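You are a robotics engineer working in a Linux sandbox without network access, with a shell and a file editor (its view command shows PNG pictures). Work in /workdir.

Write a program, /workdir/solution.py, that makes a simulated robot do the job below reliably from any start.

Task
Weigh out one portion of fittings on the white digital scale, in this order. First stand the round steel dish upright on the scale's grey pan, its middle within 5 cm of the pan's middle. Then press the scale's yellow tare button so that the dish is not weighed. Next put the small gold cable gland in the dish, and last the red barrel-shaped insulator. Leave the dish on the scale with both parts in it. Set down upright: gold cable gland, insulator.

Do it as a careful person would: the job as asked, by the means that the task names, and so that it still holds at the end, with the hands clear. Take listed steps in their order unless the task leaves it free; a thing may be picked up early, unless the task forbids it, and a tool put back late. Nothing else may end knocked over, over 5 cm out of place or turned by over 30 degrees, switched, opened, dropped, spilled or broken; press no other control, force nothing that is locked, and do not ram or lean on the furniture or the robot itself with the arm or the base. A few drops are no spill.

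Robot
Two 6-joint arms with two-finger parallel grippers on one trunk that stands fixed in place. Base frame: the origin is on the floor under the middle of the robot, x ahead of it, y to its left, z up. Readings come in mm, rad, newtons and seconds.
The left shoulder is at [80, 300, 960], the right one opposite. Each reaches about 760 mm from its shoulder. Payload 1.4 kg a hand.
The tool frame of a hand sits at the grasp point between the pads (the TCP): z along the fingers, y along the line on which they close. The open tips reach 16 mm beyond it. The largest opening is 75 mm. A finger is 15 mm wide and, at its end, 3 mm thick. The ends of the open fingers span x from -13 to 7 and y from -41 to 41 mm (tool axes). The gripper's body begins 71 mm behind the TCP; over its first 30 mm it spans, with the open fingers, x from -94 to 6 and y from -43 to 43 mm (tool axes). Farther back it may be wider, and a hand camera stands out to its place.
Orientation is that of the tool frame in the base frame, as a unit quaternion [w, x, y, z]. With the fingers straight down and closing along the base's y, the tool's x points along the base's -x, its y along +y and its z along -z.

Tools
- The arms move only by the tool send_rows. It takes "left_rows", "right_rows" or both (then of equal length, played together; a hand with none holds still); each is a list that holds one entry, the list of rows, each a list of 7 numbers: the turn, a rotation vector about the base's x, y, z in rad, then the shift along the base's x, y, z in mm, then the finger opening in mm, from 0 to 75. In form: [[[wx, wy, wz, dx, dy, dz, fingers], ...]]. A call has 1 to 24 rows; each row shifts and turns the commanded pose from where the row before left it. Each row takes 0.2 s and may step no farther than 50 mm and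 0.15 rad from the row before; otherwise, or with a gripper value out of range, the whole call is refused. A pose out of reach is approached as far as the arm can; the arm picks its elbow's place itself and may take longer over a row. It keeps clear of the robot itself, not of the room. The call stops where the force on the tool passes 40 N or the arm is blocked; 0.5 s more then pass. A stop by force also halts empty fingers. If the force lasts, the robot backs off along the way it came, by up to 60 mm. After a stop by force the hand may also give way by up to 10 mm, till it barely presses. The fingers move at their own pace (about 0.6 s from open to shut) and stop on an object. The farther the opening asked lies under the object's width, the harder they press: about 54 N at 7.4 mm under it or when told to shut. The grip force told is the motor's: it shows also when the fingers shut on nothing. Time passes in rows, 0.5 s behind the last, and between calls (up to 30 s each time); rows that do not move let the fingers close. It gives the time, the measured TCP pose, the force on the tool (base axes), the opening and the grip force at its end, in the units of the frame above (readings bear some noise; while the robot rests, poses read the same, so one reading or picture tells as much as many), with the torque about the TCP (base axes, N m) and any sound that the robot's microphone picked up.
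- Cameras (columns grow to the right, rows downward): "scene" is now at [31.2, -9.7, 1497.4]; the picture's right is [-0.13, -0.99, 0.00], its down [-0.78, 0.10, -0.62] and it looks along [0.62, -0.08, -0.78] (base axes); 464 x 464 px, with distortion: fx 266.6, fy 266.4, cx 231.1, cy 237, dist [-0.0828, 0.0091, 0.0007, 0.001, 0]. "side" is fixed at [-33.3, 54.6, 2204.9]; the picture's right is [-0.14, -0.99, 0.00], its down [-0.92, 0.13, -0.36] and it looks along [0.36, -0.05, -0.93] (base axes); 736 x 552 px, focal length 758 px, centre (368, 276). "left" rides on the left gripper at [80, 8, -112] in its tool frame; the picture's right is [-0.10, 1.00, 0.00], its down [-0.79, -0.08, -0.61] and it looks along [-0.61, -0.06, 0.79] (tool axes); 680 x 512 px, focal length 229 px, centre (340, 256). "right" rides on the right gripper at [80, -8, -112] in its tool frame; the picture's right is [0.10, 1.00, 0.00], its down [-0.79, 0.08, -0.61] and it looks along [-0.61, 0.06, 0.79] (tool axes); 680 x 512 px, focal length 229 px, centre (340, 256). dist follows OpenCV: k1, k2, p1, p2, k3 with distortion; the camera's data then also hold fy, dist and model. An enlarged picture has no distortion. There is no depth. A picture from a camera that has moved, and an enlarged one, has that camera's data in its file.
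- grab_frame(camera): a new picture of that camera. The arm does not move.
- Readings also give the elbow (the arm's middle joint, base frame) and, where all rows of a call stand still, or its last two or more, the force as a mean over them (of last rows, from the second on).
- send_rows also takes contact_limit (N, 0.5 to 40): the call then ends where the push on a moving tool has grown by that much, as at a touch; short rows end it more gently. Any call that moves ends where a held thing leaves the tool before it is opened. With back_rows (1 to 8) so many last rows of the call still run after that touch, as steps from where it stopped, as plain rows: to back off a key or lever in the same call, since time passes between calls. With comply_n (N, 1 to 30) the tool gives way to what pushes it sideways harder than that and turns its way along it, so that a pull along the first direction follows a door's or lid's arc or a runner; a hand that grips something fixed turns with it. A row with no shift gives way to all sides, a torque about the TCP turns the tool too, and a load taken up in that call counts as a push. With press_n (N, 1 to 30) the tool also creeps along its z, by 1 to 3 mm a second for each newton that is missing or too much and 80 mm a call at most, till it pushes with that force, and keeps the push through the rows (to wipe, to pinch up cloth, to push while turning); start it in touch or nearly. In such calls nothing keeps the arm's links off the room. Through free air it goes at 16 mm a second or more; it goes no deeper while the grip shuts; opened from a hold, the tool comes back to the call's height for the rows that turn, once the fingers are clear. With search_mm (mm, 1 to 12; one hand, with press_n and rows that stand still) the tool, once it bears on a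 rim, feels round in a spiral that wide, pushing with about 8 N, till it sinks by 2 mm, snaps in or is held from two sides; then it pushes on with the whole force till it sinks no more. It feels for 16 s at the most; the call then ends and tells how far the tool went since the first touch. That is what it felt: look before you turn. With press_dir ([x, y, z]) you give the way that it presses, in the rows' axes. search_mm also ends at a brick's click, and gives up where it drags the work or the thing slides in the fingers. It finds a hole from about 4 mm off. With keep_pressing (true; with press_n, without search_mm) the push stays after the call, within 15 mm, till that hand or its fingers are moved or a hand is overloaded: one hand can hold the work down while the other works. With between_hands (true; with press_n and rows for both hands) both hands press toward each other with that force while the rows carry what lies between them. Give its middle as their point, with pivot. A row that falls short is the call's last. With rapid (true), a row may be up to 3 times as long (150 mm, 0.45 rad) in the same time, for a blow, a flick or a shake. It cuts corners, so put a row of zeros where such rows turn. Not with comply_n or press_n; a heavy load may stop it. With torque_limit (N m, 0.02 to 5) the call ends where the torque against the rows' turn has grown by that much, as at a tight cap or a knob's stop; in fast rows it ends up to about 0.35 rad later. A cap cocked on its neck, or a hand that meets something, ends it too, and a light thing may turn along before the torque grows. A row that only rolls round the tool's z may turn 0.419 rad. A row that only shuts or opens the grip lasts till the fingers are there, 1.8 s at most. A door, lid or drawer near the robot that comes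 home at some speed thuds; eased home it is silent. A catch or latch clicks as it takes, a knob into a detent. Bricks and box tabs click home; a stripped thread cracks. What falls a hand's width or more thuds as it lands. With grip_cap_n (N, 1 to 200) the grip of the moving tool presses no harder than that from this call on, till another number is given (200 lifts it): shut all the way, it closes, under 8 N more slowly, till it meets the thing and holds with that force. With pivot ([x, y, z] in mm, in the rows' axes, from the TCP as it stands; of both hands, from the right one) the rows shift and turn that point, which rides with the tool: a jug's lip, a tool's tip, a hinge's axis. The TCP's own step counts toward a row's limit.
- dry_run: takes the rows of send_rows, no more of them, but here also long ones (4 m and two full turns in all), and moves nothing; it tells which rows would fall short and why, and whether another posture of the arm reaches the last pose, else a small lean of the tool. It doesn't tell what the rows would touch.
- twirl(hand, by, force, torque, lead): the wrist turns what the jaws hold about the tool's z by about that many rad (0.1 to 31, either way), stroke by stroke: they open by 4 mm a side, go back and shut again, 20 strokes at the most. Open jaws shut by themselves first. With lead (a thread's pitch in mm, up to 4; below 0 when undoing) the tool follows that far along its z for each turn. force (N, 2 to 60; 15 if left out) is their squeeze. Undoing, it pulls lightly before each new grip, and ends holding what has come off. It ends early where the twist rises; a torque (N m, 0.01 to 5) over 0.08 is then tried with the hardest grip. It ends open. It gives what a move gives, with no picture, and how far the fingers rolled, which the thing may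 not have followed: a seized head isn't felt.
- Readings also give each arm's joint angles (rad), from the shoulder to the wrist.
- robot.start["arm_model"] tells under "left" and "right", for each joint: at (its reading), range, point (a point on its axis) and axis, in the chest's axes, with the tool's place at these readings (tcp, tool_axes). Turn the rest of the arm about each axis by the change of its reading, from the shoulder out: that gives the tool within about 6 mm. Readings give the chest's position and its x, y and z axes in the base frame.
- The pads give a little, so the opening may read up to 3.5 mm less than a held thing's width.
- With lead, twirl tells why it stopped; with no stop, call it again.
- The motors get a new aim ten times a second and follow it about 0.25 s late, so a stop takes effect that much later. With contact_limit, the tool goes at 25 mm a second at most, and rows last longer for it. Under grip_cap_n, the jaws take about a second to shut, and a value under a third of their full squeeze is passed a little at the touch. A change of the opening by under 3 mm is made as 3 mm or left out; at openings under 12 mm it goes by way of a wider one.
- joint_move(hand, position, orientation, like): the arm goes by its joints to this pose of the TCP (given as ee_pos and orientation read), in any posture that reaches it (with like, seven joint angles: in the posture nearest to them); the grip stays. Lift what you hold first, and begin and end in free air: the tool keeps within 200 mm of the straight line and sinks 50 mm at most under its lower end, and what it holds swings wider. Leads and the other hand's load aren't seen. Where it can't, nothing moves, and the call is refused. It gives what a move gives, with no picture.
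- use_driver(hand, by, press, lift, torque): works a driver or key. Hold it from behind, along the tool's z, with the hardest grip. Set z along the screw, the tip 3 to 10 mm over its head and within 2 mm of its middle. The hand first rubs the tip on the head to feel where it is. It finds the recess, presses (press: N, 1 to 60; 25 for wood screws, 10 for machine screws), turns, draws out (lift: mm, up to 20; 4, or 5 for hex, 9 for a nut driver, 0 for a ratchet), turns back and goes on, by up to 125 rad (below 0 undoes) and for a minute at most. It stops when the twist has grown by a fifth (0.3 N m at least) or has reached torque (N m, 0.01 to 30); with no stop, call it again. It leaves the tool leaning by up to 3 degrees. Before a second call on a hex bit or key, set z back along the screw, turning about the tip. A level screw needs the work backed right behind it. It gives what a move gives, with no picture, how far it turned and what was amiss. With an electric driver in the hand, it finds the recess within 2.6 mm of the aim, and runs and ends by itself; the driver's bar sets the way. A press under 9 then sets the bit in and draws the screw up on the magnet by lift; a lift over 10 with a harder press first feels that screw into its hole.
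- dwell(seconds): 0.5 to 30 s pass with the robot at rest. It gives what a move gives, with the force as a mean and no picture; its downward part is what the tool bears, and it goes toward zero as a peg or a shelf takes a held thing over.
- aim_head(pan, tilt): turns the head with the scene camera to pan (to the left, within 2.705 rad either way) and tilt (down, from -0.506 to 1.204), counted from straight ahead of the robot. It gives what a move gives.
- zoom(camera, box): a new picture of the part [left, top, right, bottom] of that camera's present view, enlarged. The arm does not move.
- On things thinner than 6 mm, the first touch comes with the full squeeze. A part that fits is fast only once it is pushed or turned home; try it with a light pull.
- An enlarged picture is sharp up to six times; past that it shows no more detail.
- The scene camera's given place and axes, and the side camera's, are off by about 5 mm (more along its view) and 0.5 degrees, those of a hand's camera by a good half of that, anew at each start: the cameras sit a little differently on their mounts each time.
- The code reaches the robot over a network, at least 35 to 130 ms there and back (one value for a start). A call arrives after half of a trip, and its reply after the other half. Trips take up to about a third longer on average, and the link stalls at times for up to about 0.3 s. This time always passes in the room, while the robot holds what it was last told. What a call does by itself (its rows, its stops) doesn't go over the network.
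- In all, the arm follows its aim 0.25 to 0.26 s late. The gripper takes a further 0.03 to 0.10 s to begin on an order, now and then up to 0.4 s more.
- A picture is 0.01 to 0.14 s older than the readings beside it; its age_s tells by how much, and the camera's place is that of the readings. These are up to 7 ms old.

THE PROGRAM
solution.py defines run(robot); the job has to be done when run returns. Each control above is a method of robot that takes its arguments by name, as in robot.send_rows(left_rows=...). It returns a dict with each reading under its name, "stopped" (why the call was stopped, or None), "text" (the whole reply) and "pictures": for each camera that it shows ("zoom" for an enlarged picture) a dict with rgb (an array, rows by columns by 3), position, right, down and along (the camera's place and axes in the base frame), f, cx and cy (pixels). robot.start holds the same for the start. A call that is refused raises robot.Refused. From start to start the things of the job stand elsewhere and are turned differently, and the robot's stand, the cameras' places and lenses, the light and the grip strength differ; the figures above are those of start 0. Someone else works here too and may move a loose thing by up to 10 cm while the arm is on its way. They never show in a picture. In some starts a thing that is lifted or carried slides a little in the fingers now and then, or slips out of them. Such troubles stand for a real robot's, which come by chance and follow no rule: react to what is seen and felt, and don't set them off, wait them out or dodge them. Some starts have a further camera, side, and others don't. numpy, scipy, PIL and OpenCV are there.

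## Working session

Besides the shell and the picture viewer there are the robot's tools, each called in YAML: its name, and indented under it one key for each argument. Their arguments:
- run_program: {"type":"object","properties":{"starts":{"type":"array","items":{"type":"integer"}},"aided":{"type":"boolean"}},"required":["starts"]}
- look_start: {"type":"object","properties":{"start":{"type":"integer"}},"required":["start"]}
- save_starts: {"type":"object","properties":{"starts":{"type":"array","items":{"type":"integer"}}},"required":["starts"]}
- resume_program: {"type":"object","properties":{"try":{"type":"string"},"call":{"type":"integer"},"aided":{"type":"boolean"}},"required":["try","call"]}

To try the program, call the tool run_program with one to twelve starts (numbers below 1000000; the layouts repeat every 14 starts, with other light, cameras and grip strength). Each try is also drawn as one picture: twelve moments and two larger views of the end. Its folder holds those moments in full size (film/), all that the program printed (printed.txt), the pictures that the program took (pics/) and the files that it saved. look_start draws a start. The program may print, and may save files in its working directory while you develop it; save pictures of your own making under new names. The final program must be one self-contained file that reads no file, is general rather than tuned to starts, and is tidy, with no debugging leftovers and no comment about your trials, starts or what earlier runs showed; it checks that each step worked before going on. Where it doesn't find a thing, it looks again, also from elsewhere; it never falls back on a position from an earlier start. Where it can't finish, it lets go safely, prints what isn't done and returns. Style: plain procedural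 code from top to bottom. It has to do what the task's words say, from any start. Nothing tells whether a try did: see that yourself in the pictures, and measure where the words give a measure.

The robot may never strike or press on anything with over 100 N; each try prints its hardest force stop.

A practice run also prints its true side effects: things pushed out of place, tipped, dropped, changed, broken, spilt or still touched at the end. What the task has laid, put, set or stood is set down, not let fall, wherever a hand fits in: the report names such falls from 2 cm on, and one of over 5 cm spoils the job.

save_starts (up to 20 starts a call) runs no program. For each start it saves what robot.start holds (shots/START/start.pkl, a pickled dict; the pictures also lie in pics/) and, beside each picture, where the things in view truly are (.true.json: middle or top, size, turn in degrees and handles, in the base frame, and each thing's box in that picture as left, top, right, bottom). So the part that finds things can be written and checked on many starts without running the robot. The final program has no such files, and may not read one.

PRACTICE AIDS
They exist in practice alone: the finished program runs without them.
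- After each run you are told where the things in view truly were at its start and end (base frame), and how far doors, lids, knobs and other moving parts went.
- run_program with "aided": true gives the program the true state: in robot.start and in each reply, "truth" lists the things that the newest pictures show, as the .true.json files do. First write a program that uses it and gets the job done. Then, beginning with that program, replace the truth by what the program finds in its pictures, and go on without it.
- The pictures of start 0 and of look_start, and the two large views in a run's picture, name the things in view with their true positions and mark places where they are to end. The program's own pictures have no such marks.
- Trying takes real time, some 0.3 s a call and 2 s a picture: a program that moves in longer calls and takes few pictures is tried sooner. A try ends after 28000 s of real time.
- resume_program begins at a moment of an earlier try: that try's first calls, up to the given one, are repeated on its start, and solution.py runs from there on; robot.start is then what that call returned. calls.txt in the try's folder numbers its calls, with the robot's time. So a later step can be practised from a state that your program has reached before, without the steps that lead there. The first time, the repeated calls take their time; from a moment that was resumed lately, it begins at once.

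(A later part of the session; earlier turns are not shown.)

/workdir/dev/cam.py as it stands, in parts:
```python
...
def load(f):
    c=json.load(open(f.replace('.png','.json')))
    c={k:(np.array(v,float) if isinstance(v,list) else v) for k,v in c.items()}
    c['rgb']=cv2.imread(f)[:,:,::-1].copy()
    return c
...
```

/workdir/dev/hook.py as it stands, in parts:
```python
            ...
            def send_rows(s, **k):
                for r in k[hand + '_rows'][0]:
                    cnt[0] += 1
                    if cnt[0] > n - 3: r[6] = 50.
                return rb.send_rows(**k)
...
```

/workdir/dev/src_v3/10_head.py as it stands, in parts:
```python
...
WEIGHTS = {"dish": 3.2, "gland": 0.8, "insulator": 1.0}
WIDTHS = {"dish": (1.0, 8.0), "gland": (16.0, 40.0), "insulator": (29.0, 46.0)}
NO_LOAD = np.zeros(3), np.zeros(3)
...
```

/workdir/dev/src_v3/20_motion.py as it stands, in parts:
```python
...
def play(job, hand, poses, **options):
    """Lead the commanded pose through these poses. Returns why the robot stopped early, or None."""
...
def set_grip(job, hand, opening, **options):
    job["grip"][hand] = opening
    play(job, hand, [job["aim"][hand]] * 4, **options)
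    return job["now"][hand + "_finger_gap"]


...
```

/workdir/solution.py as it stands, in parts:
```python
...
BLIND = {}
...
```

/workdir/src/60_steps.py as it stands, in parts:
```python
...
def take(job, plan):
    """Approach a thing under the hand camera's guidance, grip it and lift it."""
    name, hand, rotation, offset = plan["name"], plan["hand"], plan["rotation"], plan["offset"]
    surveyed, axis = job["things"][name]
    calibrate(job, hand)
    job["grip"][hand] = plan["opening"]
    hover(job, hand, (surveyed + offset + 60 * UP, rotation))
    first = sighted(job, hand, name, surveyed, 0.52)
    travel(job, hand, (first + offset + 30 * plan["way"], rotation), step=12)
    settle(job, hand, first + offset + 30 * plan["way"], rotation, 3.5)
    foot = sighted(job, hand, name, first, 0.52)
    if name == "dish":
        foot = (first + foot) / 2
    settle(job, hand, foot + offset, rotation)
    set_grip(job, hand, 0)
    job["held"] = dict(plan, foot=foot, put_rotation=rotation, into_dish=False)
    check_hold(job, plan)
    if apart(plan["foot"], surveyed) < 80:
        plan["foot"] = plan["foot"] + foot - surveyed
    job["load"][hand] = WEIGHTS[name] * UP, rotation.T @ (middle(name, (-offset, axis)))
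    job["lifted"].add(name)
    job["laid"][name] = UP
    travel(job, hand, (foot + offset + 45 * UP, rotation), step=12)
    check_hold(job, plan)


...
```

run_program:
  starts: [0,2,4,5]
  aided: true

```text
start 0: the program ran to its end; ended at 275 s after 181 calls; force stops 0; side effects: none; picture: runs/014_start0/film.png
truly, at the start (base frame, mm): steel parts dish middle [499.0, 116.0, 881.0], turned 106.0 degrees; counting scale pan top [599.0, -150.0, 957.0], turned -90.0 degrees; counting scale tare button middle [433.0, -175.0, 914.0], slid to -0.0 (shut 0.0, open 4.0); gold cable gland middle [347.0, -229.0, 877.0], turned -179.0 degrees; parts dish top [499.0, 116.0, 874.0], turned 106.0 degrees; busbar insulator middle [367.0, 83.0, 880.0], turned 150.0 degrees; article dial middle [429.0, -245.0, 892.0], turned to 0.0 degrees (shut 0.0, open 120.0); terminal block middle [415.0, -420.0, 885.0], turned -90.0 degrees; terminal block middle [415.0, -470.0, 885.0], turned -90.0 degrees; terminal block middle [415.0, -520.0, 885.0], turned -90.0 degrees; store counter second drawer middle [538.0, -375.0, 735.0], slid to 0.0 (shut 0.0, open 360.0); counting scale middle [589.0, -150.0, 908.0], turned -90.0 degrees; white-tab relay middle [379.0, -630.0, 888.0], turned -90.0 degrees; store counter first drawer middle [538.0, 575.0, 735.0], slid to 0.0 (shut 0.0, open 360.0); booking dial middle [735.0, 380.0, 898.0], turned to 0.0 degrees (shut 0.0, open 120.0); white-tab relay middle [379.0, -685.0, 888.0], turned -90.0 degrees
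truly, at the end (base frame, mm): steel parts dish middle [598.0, -146.0, 978.0], turned 90.0 degrees; counting scale pan top [599.0, -150.0, 957.0], turned -90.0 degrees; counting scale tare button middle [433.0, -175.0, 914.0], slid to -0.0 (shut 0.0, open 4.0); gold cable gland middle [637.0, -154.0, 988.0], turned -106.0 degrees; parts dish top [598.0, -146.0, 971.0], turned 90.0 degrees; busbar insulator middle [581.0, -145.0, 991.0], turned 114.0 degrees; terminal block middle [415.0, -420.0, 885.0], turned -90.0 degrees; terminal block middle [415.0, -370.0, 885.0], turned -90.0 degrees; terminal block middle [415.0, -470.0, 885.0], turned -90.0 degrees; terminal block middle [415.0, -520.0, 885.0], turned -90.0 degrees; article dial middle [429.0, -245.0, 892.0], turned to 0.0 degrees (shut 0.0, open 120.0); white-tab relay middle [379.0, -630.0, 888.0], turned -90.0 degrees; white-tab relay middle [379.0, -685.0, 888.0], turned -90.0 degrees; ticket printer print button middle [625.0, -550.0, 966.0], slid to -0.0 (shut 0.0, open 4.0); white-tab relay middle [379.0, -740.0, 888.0], turned -90.0 degrees; store counter second drawer middle [538.0, -375.0, 735.0], slid to 0.0 (shut 0.0, open 360.0)
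truly, parts that move: counting scale tare button slides from 0 (shut) to 4 (open) mm: -0 at the start, -0 to 4 on the way, -0 at the end; article dial turns from 0 (shut) to 120 (open) degrees: 0 at the start, 0 to 0 on the way, 0 at the end; store counter second drawer slides from 0 (shut) to 360 (open) mm: 0 at the start, 0 to 0 on the way, 0 at the end; store counter first drawer slides from 0 (shut) to 360 (open) mm: 0 at the start, 0 to 0 on the way, 0 at the end; booking dial turns from 0 (shut) to 120 (open) degrees: 0 at the start, 0 to 0 on the way, 0 at the end; ticket printer print button slides from 0 (shut) to 4 (open) mm: -0 at the start, -0 to -0 on the way, -0 at the end; terminal drawer slides from 0 (shut) to 208 (open) mm: 0 at the start, 0 to 0 on the way, 0 at the end; sensor drawer slides from 0 (shut) to 208 (open) mm: 0 at the start, 0 to 0 on the way, 0 at the end
blind for gland
Trying again: the gland is not where it was seen.
The job is done.

start 2: the program ran to its end; ended at 234 s after 158 calls; force stops 0; side effects: none; picture: runs/014_start2/film.png
truly, at the start (base frame, mm): steel parts dish middle [510.0, 449.0, 881.0], turned -37.0 degrees; counting scale pan top [683.0, 150.0, 957.0], turned -90.0 degrees; counting scale tare button middle [517.0, 125.0, 914.0], slid to -0.0 (shut 0.0, open 4.0); gold cable gland middle [397.0, 73.0, 877.0], turned -155.0 degrees; parts dish top [510.0, 449.0, 874.0], turned -37.0 degrees; busbar insulator middle [464.0, 224.0, 880.0], turned 146.0 degrees; terminal block middle [415.0, -220.0, 885.0], turned -90.0 degrees; white-tab relay middle [463.0, -330.0, 888.0], turned -90.0 degrees; terminal block middle [415.0, -170.0, 885.0], turned -90.0 degrees; white-tab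 relay middle [463.0, -385.0, 888.0], turned -90.0 degrees; white-tab relay middle [463.0, -440.0, 888.0], turned -90.0 degrees; terminal block middle [415.0, -120.0, 885.0], turned -90.0 degrees; terminal block middle [415.0, -70.0, 885.0], turned -90.0 degrees; ticket printer print button middle [625.0, -250.0, 966.0], slid to -0.0 (shut 0.0, open 4.0); ticket printer middle [665.0, -250.0, 910.0], turned -90.0 degrees; store counter second drawer middle [538.0, -75.0, 735.0], slid to 0.0 (shut 0.0, open 360.0)
truly, at the end (base frame, mm): steel parts dish middle [652.0, 161.0, 978.0], turned -86.0 degrees; counting scale pan top [683.0, 150.0, 957.0], turned -90.0 degrees; counting scale tare button middle [517.0, 125.0, 914.0], slid to -0.0 (shut 0.0, open 4.0); gold cable gland middle [678.0, 185.0, 988.0], turned -131.0 degrees; parts dish top [652.0, 161.0, 971.0], turned -86.0 degrees; busbar insulator middle [636.0, 158.0, 991.0], turned 147.0 degrees; white-tab relay middle [463.0, -385.0, 888.0], turned -90.0 degrees; white-tab relay middle [463.0, -440.0, 888.0], turned -90.0 degrees; white-tab relay middle [463.0, -330.0, 888.0], turned -90.0 degrees; terminal block middle [415.0, -220.0, 885.0], turned -90.0 degrees; terminal block middle [415.0, -170.0, 885.0], turned -90.0 degrees; terminal block middle [415.0, -120.0, 885.0], turned -90.0 degrees; ticket printer print button middle [625.0, -250.0, 966.0], slid to -0.0 (shut 0.0, open 4.0); terminal block middle [415.0, -70.0, 885.0], turned -90.0 degrees; lug drawer middle [-23.0, -583.0, 864.0], slid to 0.0 (shut 0.0, open 208.0); ticket printer middle [665.0, -250.0, 910.0], turned -90.0 degrees
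truly, parts that move: counting scale tare button slides from 0 (shut) to 4 (open) mm: -0 at the start, -0 to 4 on the way, -0 at the end; ticket printer print button slides from 0 (shut) to 4 (open) mm: -0 at the start, -0 to -0 on the way, -0 at the end; store counter second drawer slides from 0 (shut) to 360 (open) mm: 0 at the start, 0 to 0 on the way, 0 at the end; lug drawer slides from 0 (shut) to 208 (open) mm: 0 at the start, 0 to 0 on the way, 0 at the end; article dial turns from 0 (shut) to 120 (open) degrees: 0 at the start, 0 to 0 on the way, 0 at the end; terminal drawer slides from 0 (shut) to 208 (open) mm: 0 at the start, 0 to 0 on the way, 0 at the end; sensor drawer slides from 0 (shut) to 208 (open) mm: 0 at the start, 0 to 0 on the way, 0 at the end; booking dial turns from 0 (shut) to 120 (open) degrees: -0 at the start, -0 to -0 on the way, -0 at the end
blind for dish
The job is done.

start 4: the program ran to its end; ended at 203 s after 143 calls; force stops 0; side effects: gland gold on the floor; gland gold was dropped, not set down; picture: runs/014_start4/film.png
truly, at the start (base frame, mm): steel parts dish middle [572.0, 157.0, 881.0], turned 157.0 degrees; counting scale pan top [635.0, -192.0, 957.0], turned -90.0 degrees; counting scale tare button middle [469.0, -217.0, 914.0], slid to -0.0 (shut 0.0, open 4.0); gold cable gland middle [347.0, -192.0, 877.0], turned -178.0 degrees; parts dish top [572.0, 157.0, 874.0], turned 157.0 degrees; busbar insulator middle [434.0, -161.0, 880.0], turned 105.0 degrees; terminal block middle [415.0, -370.0, 885.0], turned -90.0 degrees; article dial middle [465.0, -287.0, 892.0], turned to 0.0 degrees (shut 0.0, open 120.0); terminal block middle [415.0, -420.0, 885.0], turned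 -90.0 degrees; terminal block middle [415.0, -470.0, 885.0], turned -90.0 degrees; terminal block middle [415.0, -520.0, 885.0], turned -90.0 degrees; store counter second drawer middle [538.0, -375.0, 735.0], slid to 0.0 (shut 0.0, open 360.0); counting scale middle [625.0, -192.0, 908.0], turned -90.0 degrees; store counter first drawer middle [538.0, 575.0, 735.0], slid to 0.0 (shut 0.0, open 360.0); booking dial middle [735.0, 380.0, 898.0], turned to -0.0 degrees (shut 0.0, open 120.0); white-tab relay middle [415.0, -672.0, 888.0], turned -90.0 degrees
truly, at the end (base frame, mm): steel parts dish middle [643.0, -187.0, 978.0], turned 116.0 degrees; counting scale pan top [635.0, -192.0, 957.0], turned -90.0 degrees; counting scale tare button middle [469.0, -217.0, 914.0], slid to -0.0 (shut 0.0, open 4.0); gold cable gland middle [651.0, 221.0, 17.0], turned 168.0 degrees; parts dish top [643.0, -187.0, 971.0], turned 116.0 degrees; busbar insulator middle [434.0, -161.0, 880.0], turned 105.0 degrees; terminal block middle [415.0, -420.0, 885.0], turned -90.0 degrees; terminal block middle [415.0, -370.0, 885.0], turned -90.0 degrees; terminal block middle [415.0, -470.0, 885.0], turned -90.0 degrees; terminal block middle [415.0, -520.0, 885.0], turned -90.0 degrees; article dial middle [465.0, -287.0, 892.0], turned to 0.0 degrees (shut 0.0, open 120.0); white-tab relay middle [415.0, -672.0, 888.0], turned -90.0 degrees; ticket printer print button middle [625.0, -550.0, 966.0], slid to -0.0 (shut 0.0, open 4.0); white-tab relay middle [415.0, -727.0, 888.0], turned -90.0 degrees; store counter second drawer middle [538.0, -375.0, 735.0], slid to 0.0 (shut 0.0, open 360.0); ticket printer middle [665.0, -550.0, 910.0], turned -90.0 degrees
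truly, parts that move: counting scale tare button slides from 0 (shut) to 4 (open) mm: -0 at the start, -0 to 2.3 on the way, -0 at the end; article dial turns from 0 (shut) to 120 (open) degrees: 0 at the start, 0 to 0 on the way, 0 at the end; store counter second drawer slides from 0 (shut) to 360 (open) mm: 0 at the start, 0 to 0 on the way, 0 at the end; store counter first drawer slides from 0 (shut) to 360 (open) mm: 0 at the start, 0 to 0 on the way, 0 at the end; booking dial turns from 0 (shut) to 120 (open) degrees: -0 at the start, -0 to -0 on the way, -0 at the end; ticket printer print button slides from 0 (shut) to 4 (open) mm: -0 at the start, -0 to -0 on the way, -0 at the end; terminal drawer slides from 0 (shut) to 208 (open) mm: 0 at the start, 0 to 0 on the way, 0 at the end; sensor drawer slides from 0 (shut) to 208 (open) mm: 0 at the start, 0 to 0 on the way, 0 at the end
blind for insulator
Trying again: the right hand was stopped: stopped in row 7 (right hand): the held thing left the tool; the commanded pose is now the measured one.
Giving up: the gland is nowhere to be seen.
Not done: stand the gland in the dish; stand the insulator in the dish.

start 5: the program ran to its end; ended at 243 s after 171 calls; force stops 0; side effects: none; picture: runs/014_start5/film.png
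truly, at the start (base frame, mm): steel parts dish middle [550.0, 22.0, 881.0], turned -171.0 degrees; counting scale pan top [666.0, -250.0, 957.0], turned -90.0 degrees; counting scale tare button middle [500.0, -275.0, 914.0], slid to -0.0 (shut 0.0, open 4.0); gold cable gland middle [441.0, -373.0, 877.0], turned 131.0 degrees; parts dish top [550.0, 22.0, 874.0], turned -171.0 degrees; busbar insulator middle [434.0, -189.0, 880.0], turned 99.0 degrees; terminal block middle [415.0, -470.0, 885.0], turned -90.0 degrees; terminal block middle [415.0, -520.0, 885.0], turned -90.0 degrees; terminal block middle [415.0, -570.0, 885.0], turned -90.0 degrees; counting scale middle [656.0, -250.0, 908.0], turned -90.0 degrees; store counter second drawer middle [538.0, -475.0, 735.0], slid to 0.0 (shut 0.0, open 360.0); store counter first drawer middle [538.0, 475.0, 735.0], slid to 0.0 (shut 0.0, open 360.0); terminal block middle [415.0, -620.0, 885.0], turned -90.0 degrees; booking dial middle [735.0, 280.0, 898.0], turned to 0.0 degrees (shut 0.0, open 120.0); job tray middle [535.0, 650.0, 890.0], turned -90.0 degrees; ticket printer print button middle [625.0, -650.0, 966.0], slid to -0.0 (shut 0.0, open 4.0)
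truly, at the end (base frame, mm): steel parts dish middle [670.0, -247.0, 978.0], turned 164.0 degrees; counting scale pan top [666.0, -250.0, 957.0], turned -90.0 degrees; counting scale tare button middle [500.0, -275.0, 914.0], slid to -0.0 (shut 0.0, open 4.0); gold cable gland middle [685.0, -216.0, 988.0], turned 123.0 degrees; parts dish top [670.0, -247.0, 971.0], turned 164.0 degrees; busbar insulator middle [653.0, -255.0, 991.0], turned 86.0 degrees; terminal block middle [415.0, -470.0, 885.0], turned -90.0 degrees; terminal block middle [415.0, -520.0, 885.0], turned -90.0 degrees; article dial middle [496.0, -345.0, 892.0], turned to 0.0 degrees (shut 0.0, open 120.0); terminal block middle [415.0, -570.0, 885.0], turned -90.0 degrees; terminal block middle [415.0, -620.0, 885.0], turned -90.0 degrees; job tray middle [535.0, 650.0, 890.0], turned -90.0 degrees; white-tab relay middle [446.0, -730.0, 888.0], turned -90.0 degrees; store counter first drawer middle [538.0, 475.0, 735.0], slid to 0.0 (shut 0.0, open 360.0); ticket printer print button middle [625.0, -650.0, 966.0], slid to -0.0 (shut 0.0, open 4.0); store counter second drawer middle [538.0, -475.0, 735.0], slid to 0.0 (shut 0.0, open 360.0)
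truly, parts that move: counting scale tare button slides from 0 (shut) to 4 (open) mm: -0 at the start, -0 to 3.1 on the way, -0 at the end; store counter second drawer slides from 0 (shut) to 360 (open) mm: 0 at the start, 0 to 0 on the way, 0 at the end; store counter first drawer slides from 0 (shut) to 360 (open) mm: 0 at the start, 0 to 0 on the way, 0 at the end; booking dial turns from 0 (shut) to 120 (open) degrees: 0 at the start, 0 to 0 on the way, 0 at the end; ticket printer print button slides from 0 (shut) to 4 (open) mm: -0 at the start, -0 to -0 on the way, -0 at the end; article dial turns from 0 (shut) to 120 (open) degrees: 0 at the start, 0 to 0 on the way, 0 at the end
blind for gland
The job is done.
```

```bash
cd /workdir; grep -B16 -A8 "#.*left the tool" runs/014_start4/log.txt | cut -c1-230; grep "@@ gold" runs/014_start4/log.txt | cut -c1-200; ls runs/014_start4/pics | tail -40 | tr '\n' ' '; ls runs/014_start4/film
```

```text
      < views 6 model [-5.3  1.2 -0.5] [ 13.5 -10.8  -4. ] last [-5.3  1.2 -0.2] [ 14.  -10.3  -3.2]
      > follow_part gland
      < follow_part (0.88, [ 355.7 -195.1  859.6])
    < sighted [ 355.7 -195.1  859.6]
    #90 t117.8 r 5 true [ 355.3 -194.2  916.3] lag [-0.4  0.9  1.8] [-0.  -0.2  0.3] F [-4.0, -2.5, -0.9] gap 51.5 0.0   
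    > sighted right gland
      #92 pic {'camera': 'right'}
      > learn_from_panel right
      < views 7 model [-5.3  1.1 -0.4] [ 13.9 -10.3  -3.7] last [-5.4  1.2  0.2] [ 15.4 -10.8  -3.5]
      > follow_part gland
      < follow_part (0.77, [ 355.8 -194.5  859. ])
    < sighted [ 355.8 -194.5  859. ]
    #93 t120.4 r 4 true [ 356.2 -194.2  886.5] lag [-0.3  0.9  3.9] [-0.1 -0.2  0.5] F [-0.6, 0.6, 2.1] gap 51.5 0.0   
    #94 t121.1 r 1 true [ 356.7 -195.4  883.8] lag [ 0.7 -0.1  3.6] [-0.2 -0.4  0.4] F [-0.3, 0.7, 1.9] gap 51.5 0.0   
    #95 t122.7 r 4 true [ 355.8 -195.3  881.8] lag [-0.2  0.   1.5] [-0.2 -0.   0.1] F [-0.3, 1.0, 1.0] gap 26.7 51.0   
    @@ gold cable gland [ 295.2 -281.7  614. ] tilt 44 yaw 168.0 moved [ -61.  -86. -264.] from tcp [ -60.6  -86.4 -267.8]
    #96 t124.8 r 7 true [ 354.8 -195.   925.8] lag [-3.3 -1.1 -6.1] [-0.3  0.7 -0. ] F [0.1, -1.0, -1.8] gap 0.0 37.0 stopped in row 7 (right hand): the held thing left the tool; the commanded pose is now the measured one  
  !  take Trouble('the right hand was stopped: stopped in row 7 (right hand): the held thing left the tool; the commanded pose is now the measured one')
!  move_part Trouble('the right hand was stopped: stopped in row 7 (right hand): the held thing left the tool; the commanded pose is now the measured one')
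> park left
> park right
  @@ gold cable gland [661.1 218.4  17. ] tilt 0 yaw 168.0 moved [ 366.  500. -597.] from tcp [ 306.3  413.3 -908.8]
  #97 t130.1 r 24 true [ 342.8 -326.6 1060.9] lag [ 48.9  93.2 -13.3] [ 5.5  6.  -4.5] F [3.2, 2.5, 1.7] gap 0.0 36.9   ['heard: thud, thud']
  #98 t133.9 r 16 true [ 294.2 -413.5 1070.3] lag [ 0.1 -0.5  0.2] [ 0.5  0.4 -0.4] F [1.9, 0.4, 2.2] gap 0.0 37.2   
> survey
    @@ gold cable gland [ 295.2 -281.7  614. ] tilt 44 yaw 168.0 moved [ -61.  -86. -264.] from tcp [ -60.6  -86.4 -267.8]
  @@ gold cable gland [661.1 218.4  17. ] tilt 0 yaw 168.0 moved [ 366.  500. -597.] from tcp [ 306.3  413.3 -908.8]
117_zoom.json 117_zoom.png 118_zoom.json 118_zoom.png 119_zoom.json 119_zoom.png 120_zoom.json 120_zoom.png 121_zoom.json 121_zoom.png 122_zoom.json 122_zoom.png 125_zoom.json 125_zoom.png 126_zoom.json 126_zoom.png 127_zoom.json 127_zoom.png 128_zoom.json 128_zoom.png 129_zoom.json 129_zoom.png 136_left.json 136_left.png 139_left.json 139_left.png 143_left.json 143_left.png 146_left.json 146_left.png 150_left.json 150_left.png 153_left.json 153_left.png 159_right.json 159_right.png 162_right.json 162_right.png 166_right.json 166_right.png 00_0s.png
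01_11s.png
02_30s.png
03_44s.png
04_59s.png
05_81s.png
06_95s.png
07_118s.png
08_134s.png
09_154s.png
10_187s.png
11_203s.png
```

View /workdir/runs/014_start4/film.png

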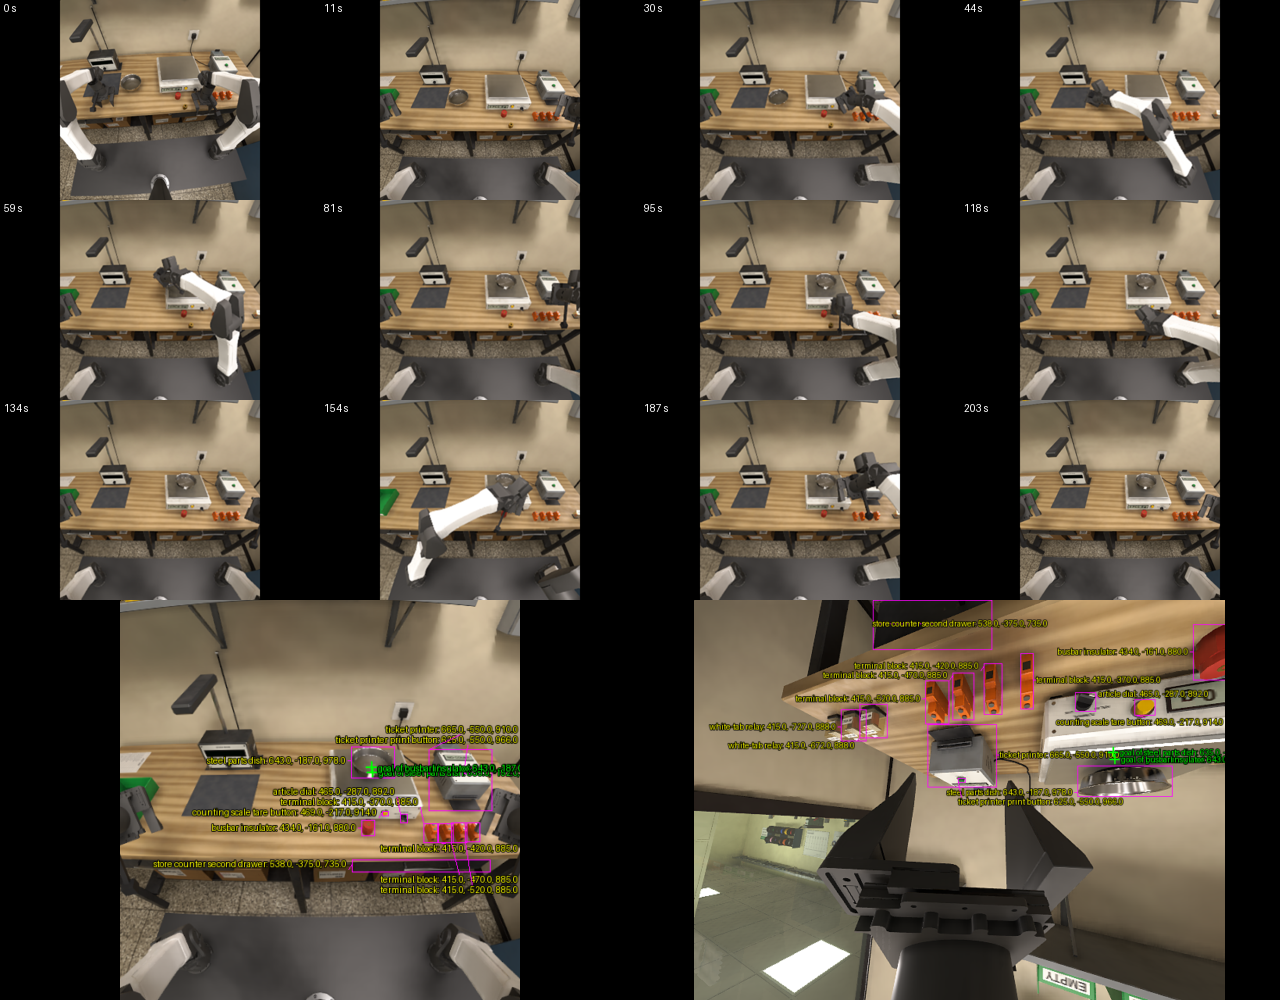

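```bash
cd /workdir && sed -n 90,99p runs/014_start4/calls.txt; python3 - <<'E'
import pickle,numpy as np
M=pickle.load(open('runs/014_start4/moves.pkl','rb'))
for m in M:
    if 93<=m['n']<=96: print(m['n'],m['aim'][0].round(1),m['now']['time_s'])
E
cat > dev/squeeze.py <<'E'
import numpy as np
CAP = @CAP@
def show(tag, r):
    t = {t['name']: (t['centre'], t['tilt']) for t in r.get('truth') or [] if t['name'] in ('gold cable gland', 'busbar insulator')}
    print(tag, round(r['time_s'], 1), r['right_ee_pos'], 'gap', r['right_finger_gap'], r['right_gripper_force'], r['stopped'], r.get('heard'), t)
def run(robot):
    show('grip', robot.send_rows(right_rows=[[[0] * 7] * 4], **({'grip_cap_n': CAP} if CAP else {})))
    t = np.arange(8) / 7; s = np.diff(t * t * (3 - 2 * t))
    show('lift', robot.send_rows(right_rows=[[[0, 0, 0, 3 * k, 0, 50 * k, 0] for k in map(float, s)]]))
    show('rest', robot.dwell(seconds=1.5))
E
sed 's/@CAP@/0/' dev/squeeze.py > solution.py
```

```text
90 117.8 s send_rows
91 118.9 s dwell
92 118.9 s grab_frame
93 120.4 s send_rows
94 121.1 s send_rows
95 122.7 s send_rows
96 124.8 s send_rows
97 130.1 s send_rows
98 133.9 s send_rows
99 133.9 s zoom
93 [ 342.6 -184.9  886.6] 120.4
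94 [ 342.1 -185.1  884.1] 121.1
95 [ 342.1 -185.1  884.1] 122.7
96 [ 344.2 -183.5  935.5] 124.8
```

resume_program:
  try: "014_start4"
  call: 94
  aided: true

```text
start 4: the program ran to its end; ended at 127 s after 3 calls; force stops 0; side effects: gold cable gland was let fall 4 cm into its place; picture: runs/015_start4/film.png
truly, at the start (base frame, mm): steel parts dish middle [572.0, 157.0, 881.0], turned 157.0 degrees; counting scale pan top [635.0, -192.0, 957.0], turned -90.0 degrees; counting scale tare button middle [469.0, -217.0, 914.0], slid to -0.0 (shut 0.0, open 4.0); gold cable gland middle [347.0, -192.0, 877.0], turned -178.0 degrees; parts dish top [572.0, 157.0, 874.0], turned 157.0 degrees; busbar insulator middle [434.0, -161.0, 880.0], turned 105.0 degrees; terminal block middle [415.0, -370.0, 885.0], turned -90.0 degrees; article dial middle [465.0, -287.0, 892.0], turned to 0.0 degrees (shut 0.0, open 120.0); terminal block middle [415.0, -420.0, 885.0], turned -90.0 degrees; terminal block middle [415.0, -470.0, 885.0], turned -90.0 degrees; terminal block middle [415.0, -520.0, 885.0], turned -90.0 degrees; store counter second drawer middle [538.0, -375.0, 735.0], slid to 0.0 (shut 0.0, open 360.0); counting scale middle [625.0, -192.0, 908.0], turned -90.0 degrees; store counter first drawer middle [538.0, 575.0, 735.0], slid to 0.0 (shut 0.0, open 360.0); booking dial middle [735.0, 380.0, 898.0], turned to -0.0 degrees (shut 0.0, open 120.0); white-tab relay middle [415.0, -672.0, 888.0], turned -90.0 degrees
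truly, at the end (base frame, mm): steel parts dish middle [643.0, -187.0, 978.0], turned 116.0 degrees; counting scale pan top [635.0, -192.0, 957.0], turned -90.0 degrees; counting scale tare button middle [469.0, -217.0, 914.0], slid to -0.0 (shut 0.0, open 4.0); gold cable gland middle [345.0, -194.0, 877.0], turned -174.0 degrees; parts dish top [643.0, -187.0, 971.0], turned 116.0 degrees; busbar insulator middle [434.0, -161.0, 880.0], turned 105.0 degrees; article dial middle [465.0, -287.0, 892.0], turned to 0.0 degrees (shut 0.0, open 120.0); terminal block middle [415.0, -370.0, 885.0], turned -90.0 degrees; terminal block middle [415.0, -420.0, 885.0], turned -90.0 degrees; counting scale middle [625.0, -192.0, 908.0], turned -90.0 degrees; terminal block middle [415.0, -470.0, 885.0], turned -90.0 degrees; store counter second drawer middle [538.0, -375.0, 735.0], slid to 0.0 (shut 0.0, open 360.0); terminal block middle [415.0, -520.0, 885.0], turned -90.0 degrees
truly, parts that move: counting scale tare button slides from 0 (shut) to 4 (open) mm: -0 at the start, -0 to 2.3 on the way, -0 at the end; article dial turns from 0 (shut) to 120 (open) degrees: 0 at the start, 0 to 0 on the way, 0 at the end; store counter second drawer slides from 0 (shut) to 360 (open) mm: 0 at the start, 0 to 0 on the way, 0 at the end; store counter first drawer slides from 0 (shut) to 360 (open) mm: 0 at the start, 0 to 0 on the way, 0 at the end; booking dial turns from 0 (shut) to 120 (open) degrees: -0 at the start, -0 to -0 on the way, -0 at the end; ticket printer print button slides from 0 (shut) to 4 (open) mm: -0 at the start, -0 to -0 on the way, -0 at the end
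grip 122.7 [342.0, -185.0, 885.7] gap 26.7 50.7 None None {'gold cable gland': ([346.0, -193.0, 878.0], 0), 'busbar insulator': ([434.0, -161.0, 880.0], 0)}
lift 124.8 [342.7, -186.1, 929.5] gap 0.0 37.6 stopped in row 7 (right hand): the held thing left the tool; the commanded pose is now the measured one None {'gold cable gland': ([345.0, -194.0, 877.0], 0), 'busbar insulator': ([434.0, -161.0, 880.0], 0)}
rest 126.8 [342.4, -185.8, 929.2] gap 0.0 36.7 None None {'gold cable gland': ([345.0, -194.0, 877.0], 0), 'busbar insulator': ([434.0, -161.0, 880.0], 0)}
```

```bash
cd /workdir && sed 's/@CAP@/12/' dev/squeeze.py > solution.py
```

```text
(no output)
```

resume_program:
  try: "014_start4"
  call: 94
  aided: true

```text
start 4: the program ran to its end; ended at 128 s after 3 calls; force stops 0; side effects: gland gold is still touched; picture: runs/016_start4/film.png
truly, at the start (base frame, mm): steel parts dish middle [572.0, 157.0, 881.0], turned 157.0 degrees; counting scale pan top [635.0, -192.0, 957.0], turned -90.0 degrees; counting scale tare button middle [469.0, -217.0, 914.0], slid to -0.0 (shut 0.0, open 4.0); gold cable gland middle [347.0, -192.0, 877.0], turned -178.0 degrees; parts dish top [572.0, 157.0, 874.0], turned 157.0 degrees; busbar insulator middle [434.0, -161.0, 880.0], turned 105.0 degrees; terminal block middle [415.0, -370.0, 885.0], turned -90.0 degrees; article dial middle [465.0, -287.0, 892.0], turned to 0.0 degrees (shut 0.0, open 120.0); terminal block middle [415.0, -420.0, 885.0], turned -90.0 degrees; terminal block middle [415.0, -470.0, 885.0], turned -90.0 degrees; terminal block middle [415.0, -520.0, 885.0], turned -90.0 degrees; store counter second drawer middle [538.0, -375.0, 735.0], slid to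 0.0 (shut 0.0, open 360.0); counting scale middle [625.0, -192.0, 908.0], turned -90.0 degrees; store counter first drawer middle [538.0, 575.0, 735.0], slid to 0.0 (shut 0.0, open 360.0); booking dial middle [735.0, 380.0, 898.0], turned to -0.0 degrees (shut 0.0, open 120.0); white-tab relay middle [415.0, -672.0, 888.0], turned -90.0 degrees
truly, at the end (base frame, mm): steel parts dish middle [643.0, -187.0, 978.0], turned 116.0 degrees; counting scale pan top [635.0, -192.0, 957.0], turned -90.0 degrees; counting scale tare button middle [469.0, -217.0, 914.0], slid to -0.0 (shut 0.0, open 4.0); gold cable gland middle [345.0, -194.0, 920.0], turned -178.0 degrees; parts dish top [643.0, -187.0, 971.0], turned 116.0 degrees; busbar insulator middle [434.0, -161.0, 880.0], turned 105.0 degrees; article dial middle [465.0, -287.0, 892.0], turned to 0.0 degrees (shut 0.0, open 120.0); terminal block middle [415.0, -370.0, 885.0], turned -90.0 degrees; terminal block middle [415.0, -420.0, 885.0], turned -90.0 degrees; counting scale middle [625.0, -192.0, 908.0], turned -90.0 degrees; terminal block middle [415.0, -470.0, 885.0], turned -90.0 degrees; store counter second drawer middle [538.0, -375.0, 735.0], slid to 0.0 (shut 0.0, open 360.0); terminal block middle [415.0, -520.0, 885.0], turned -90.0 degrees
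truly, parts that move: counting scale tare button slides from 0 (shut) to 4 (open) mm: -0 at the start, -0 to -0 on the way, -0 at the end; article dial turns from 0 (shut) to 120 (open) degrees: 0 at the start, 0 to 0 on the way, 0 at the end; store counter second drawer slides from 0 (shut) to 360 (open) mm: 0 at the start, 0 to 0 on the way, 0 at the end; store counter first drawer slides from 0 (shut) to 360 (open) mm: 0 at the start, 0 to 0 on the way, 0 at the end; booking dial turns from 0 (shut) to 120 (open) degrees: -0 at the start, -0 to -0 on the way, -0 at the end
grip 124.1 [342.8, -184.0, 885.7] gap 27.2 11.2 None None {'gold cable gland': ([347.0, -192.0, 878.0], 0), 'busbar insulator': ([434.0, -161.0, 880.0], 0)}
lift 126.0 [342.1, -186.7, 928.2] gap 27.2 11.8 None None {'gold cable gland': ([345.0, -194.0, 920.0], 1), 'busbar insulator': ([434.0, -161.0, 880.0], 0)}
rest 128.1 [342.1, -186.7, 928.2] gap 27.2 10.8 None None {'gold cable gland': ([345.0, -194.0, 920.0], 1), 'busbar insulator': ([434.0, -161.0, 880.0], 0)}
```

```bash
cd /workdir && python3 - <<'E'
def sub(f,a,b):
    s=open(f).read(); assert s.count(a)==1,(f,a,s.count(a)); open(f,'w').write(s.replace(a,b))
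sub('src/10_head.py','''WIDTHS = {''','''SQUEEZES = {"dish": 200.0, "gland": 12.0, "insulator": 14.0}
WIDTHS = {''')
sub('src/10_head.py','''"insulator": (29.0, 46.0)}''','''"insulator": (29.0, 48.0)}''')
sub('src/60_steps.py','''    set_grip(job, hand, 0)
    job["held"]''','''    set_grip(job, hand, 0, grip_cap_n=SQUEEZES[name])
    job["held"]''')
sub('src/20_motion.py','''    play(job, hand, [job["aim"][hand]] * 4, **options)
    return job["now"][hand + "_finger_gap"]
''','''    play(job, hand, [job["aim"][hand]] * 4, **options)
''')
E
grep -n "set_grip" src/*.py; bash dev/build.sh; grep -c "BLIND\|on purpose" solution.py; cat dev/scen.py; cat dev/hook.py
```

```text
src/20_motion.py:88:def set_grip(job, hand, opening, **options):
src/60_steps.py:27:    set_grip(job, hand, 0, grip_cap_n=SQUEEZES[name])
src/60_steps.py:79:    set_grip(job, hand, job["now"][hand + "_finger_gap"] + 14)
src/60_steps.py:103:        set_grip(job, hand, plan["opening"])
0
import pickle,sys
S=eval(sys.argv[1]); out={}
for i,(n,sh,t,ab,*h) in S.items():
    s=pickle.load(open(f'/workdir/shots/{i}/start.pkl','rb')); out[tuple(float(v) for v in s['pictures']['scene']['position'])]=dict(name={'g':'gland','i':'insulator','d':'dish'}[n],share=sh,tilt=t,about=ab,height=h[0] if h else 0,shift=h[1:] if h else None)
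src=open('/workdir/solution.py').read(); k=src.index('# ======== dev harness')
open('/workdir/solution.py','w').write(src[:k]+open('/workdir/dev/hook.py').read().replace('@SCEN@',repr(out))+'\n'+src[k:])

# ======== dev hook: let a thing go on purpose during the carry, to practise the recovery
_SCEN = @SCEN@
_S = {}
_carry = carry
def carry(job, plan, there):
    global play
    if not _S:
        eye = np.array(job['robot'].start['pictures']['scene']['position'])
        key = min(_SCEN, key=lambda k: np.linalg.norm(eye - k))
        _S.update(_SCEN[key] if np.linalg.norm(eye - key) < 0.2 else {'name': None})
    if _S['name'] != plan['name']:
        return _carry(job, plan, there)
    _S['name'] = None
    real, rb, cnt = play, job['robot'], [0]
    def cut(job, hand, poses, **o):
        global play
        n = min(int(_S['share'] * len(poses)) + 3, len(poses))
        class R:
            def send_rows(s, **k):
                for r in k[hand + '_rows'][0]:
                    cnt[0] += 1
                    if cnt[0] > n - 3: r[6] = 50.
                return rb.send_rows(**k)
        play = real; job['robot'] = R(); real(job, hand, poses[:n]); job['robot'] = rb; job['grip'][hand] = 50.
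        job['now'] = rb.dwell(seconds=1.5)
        raise Trouble('let go on purpose')
    play = cut
    _carry(job, plan, there)
```

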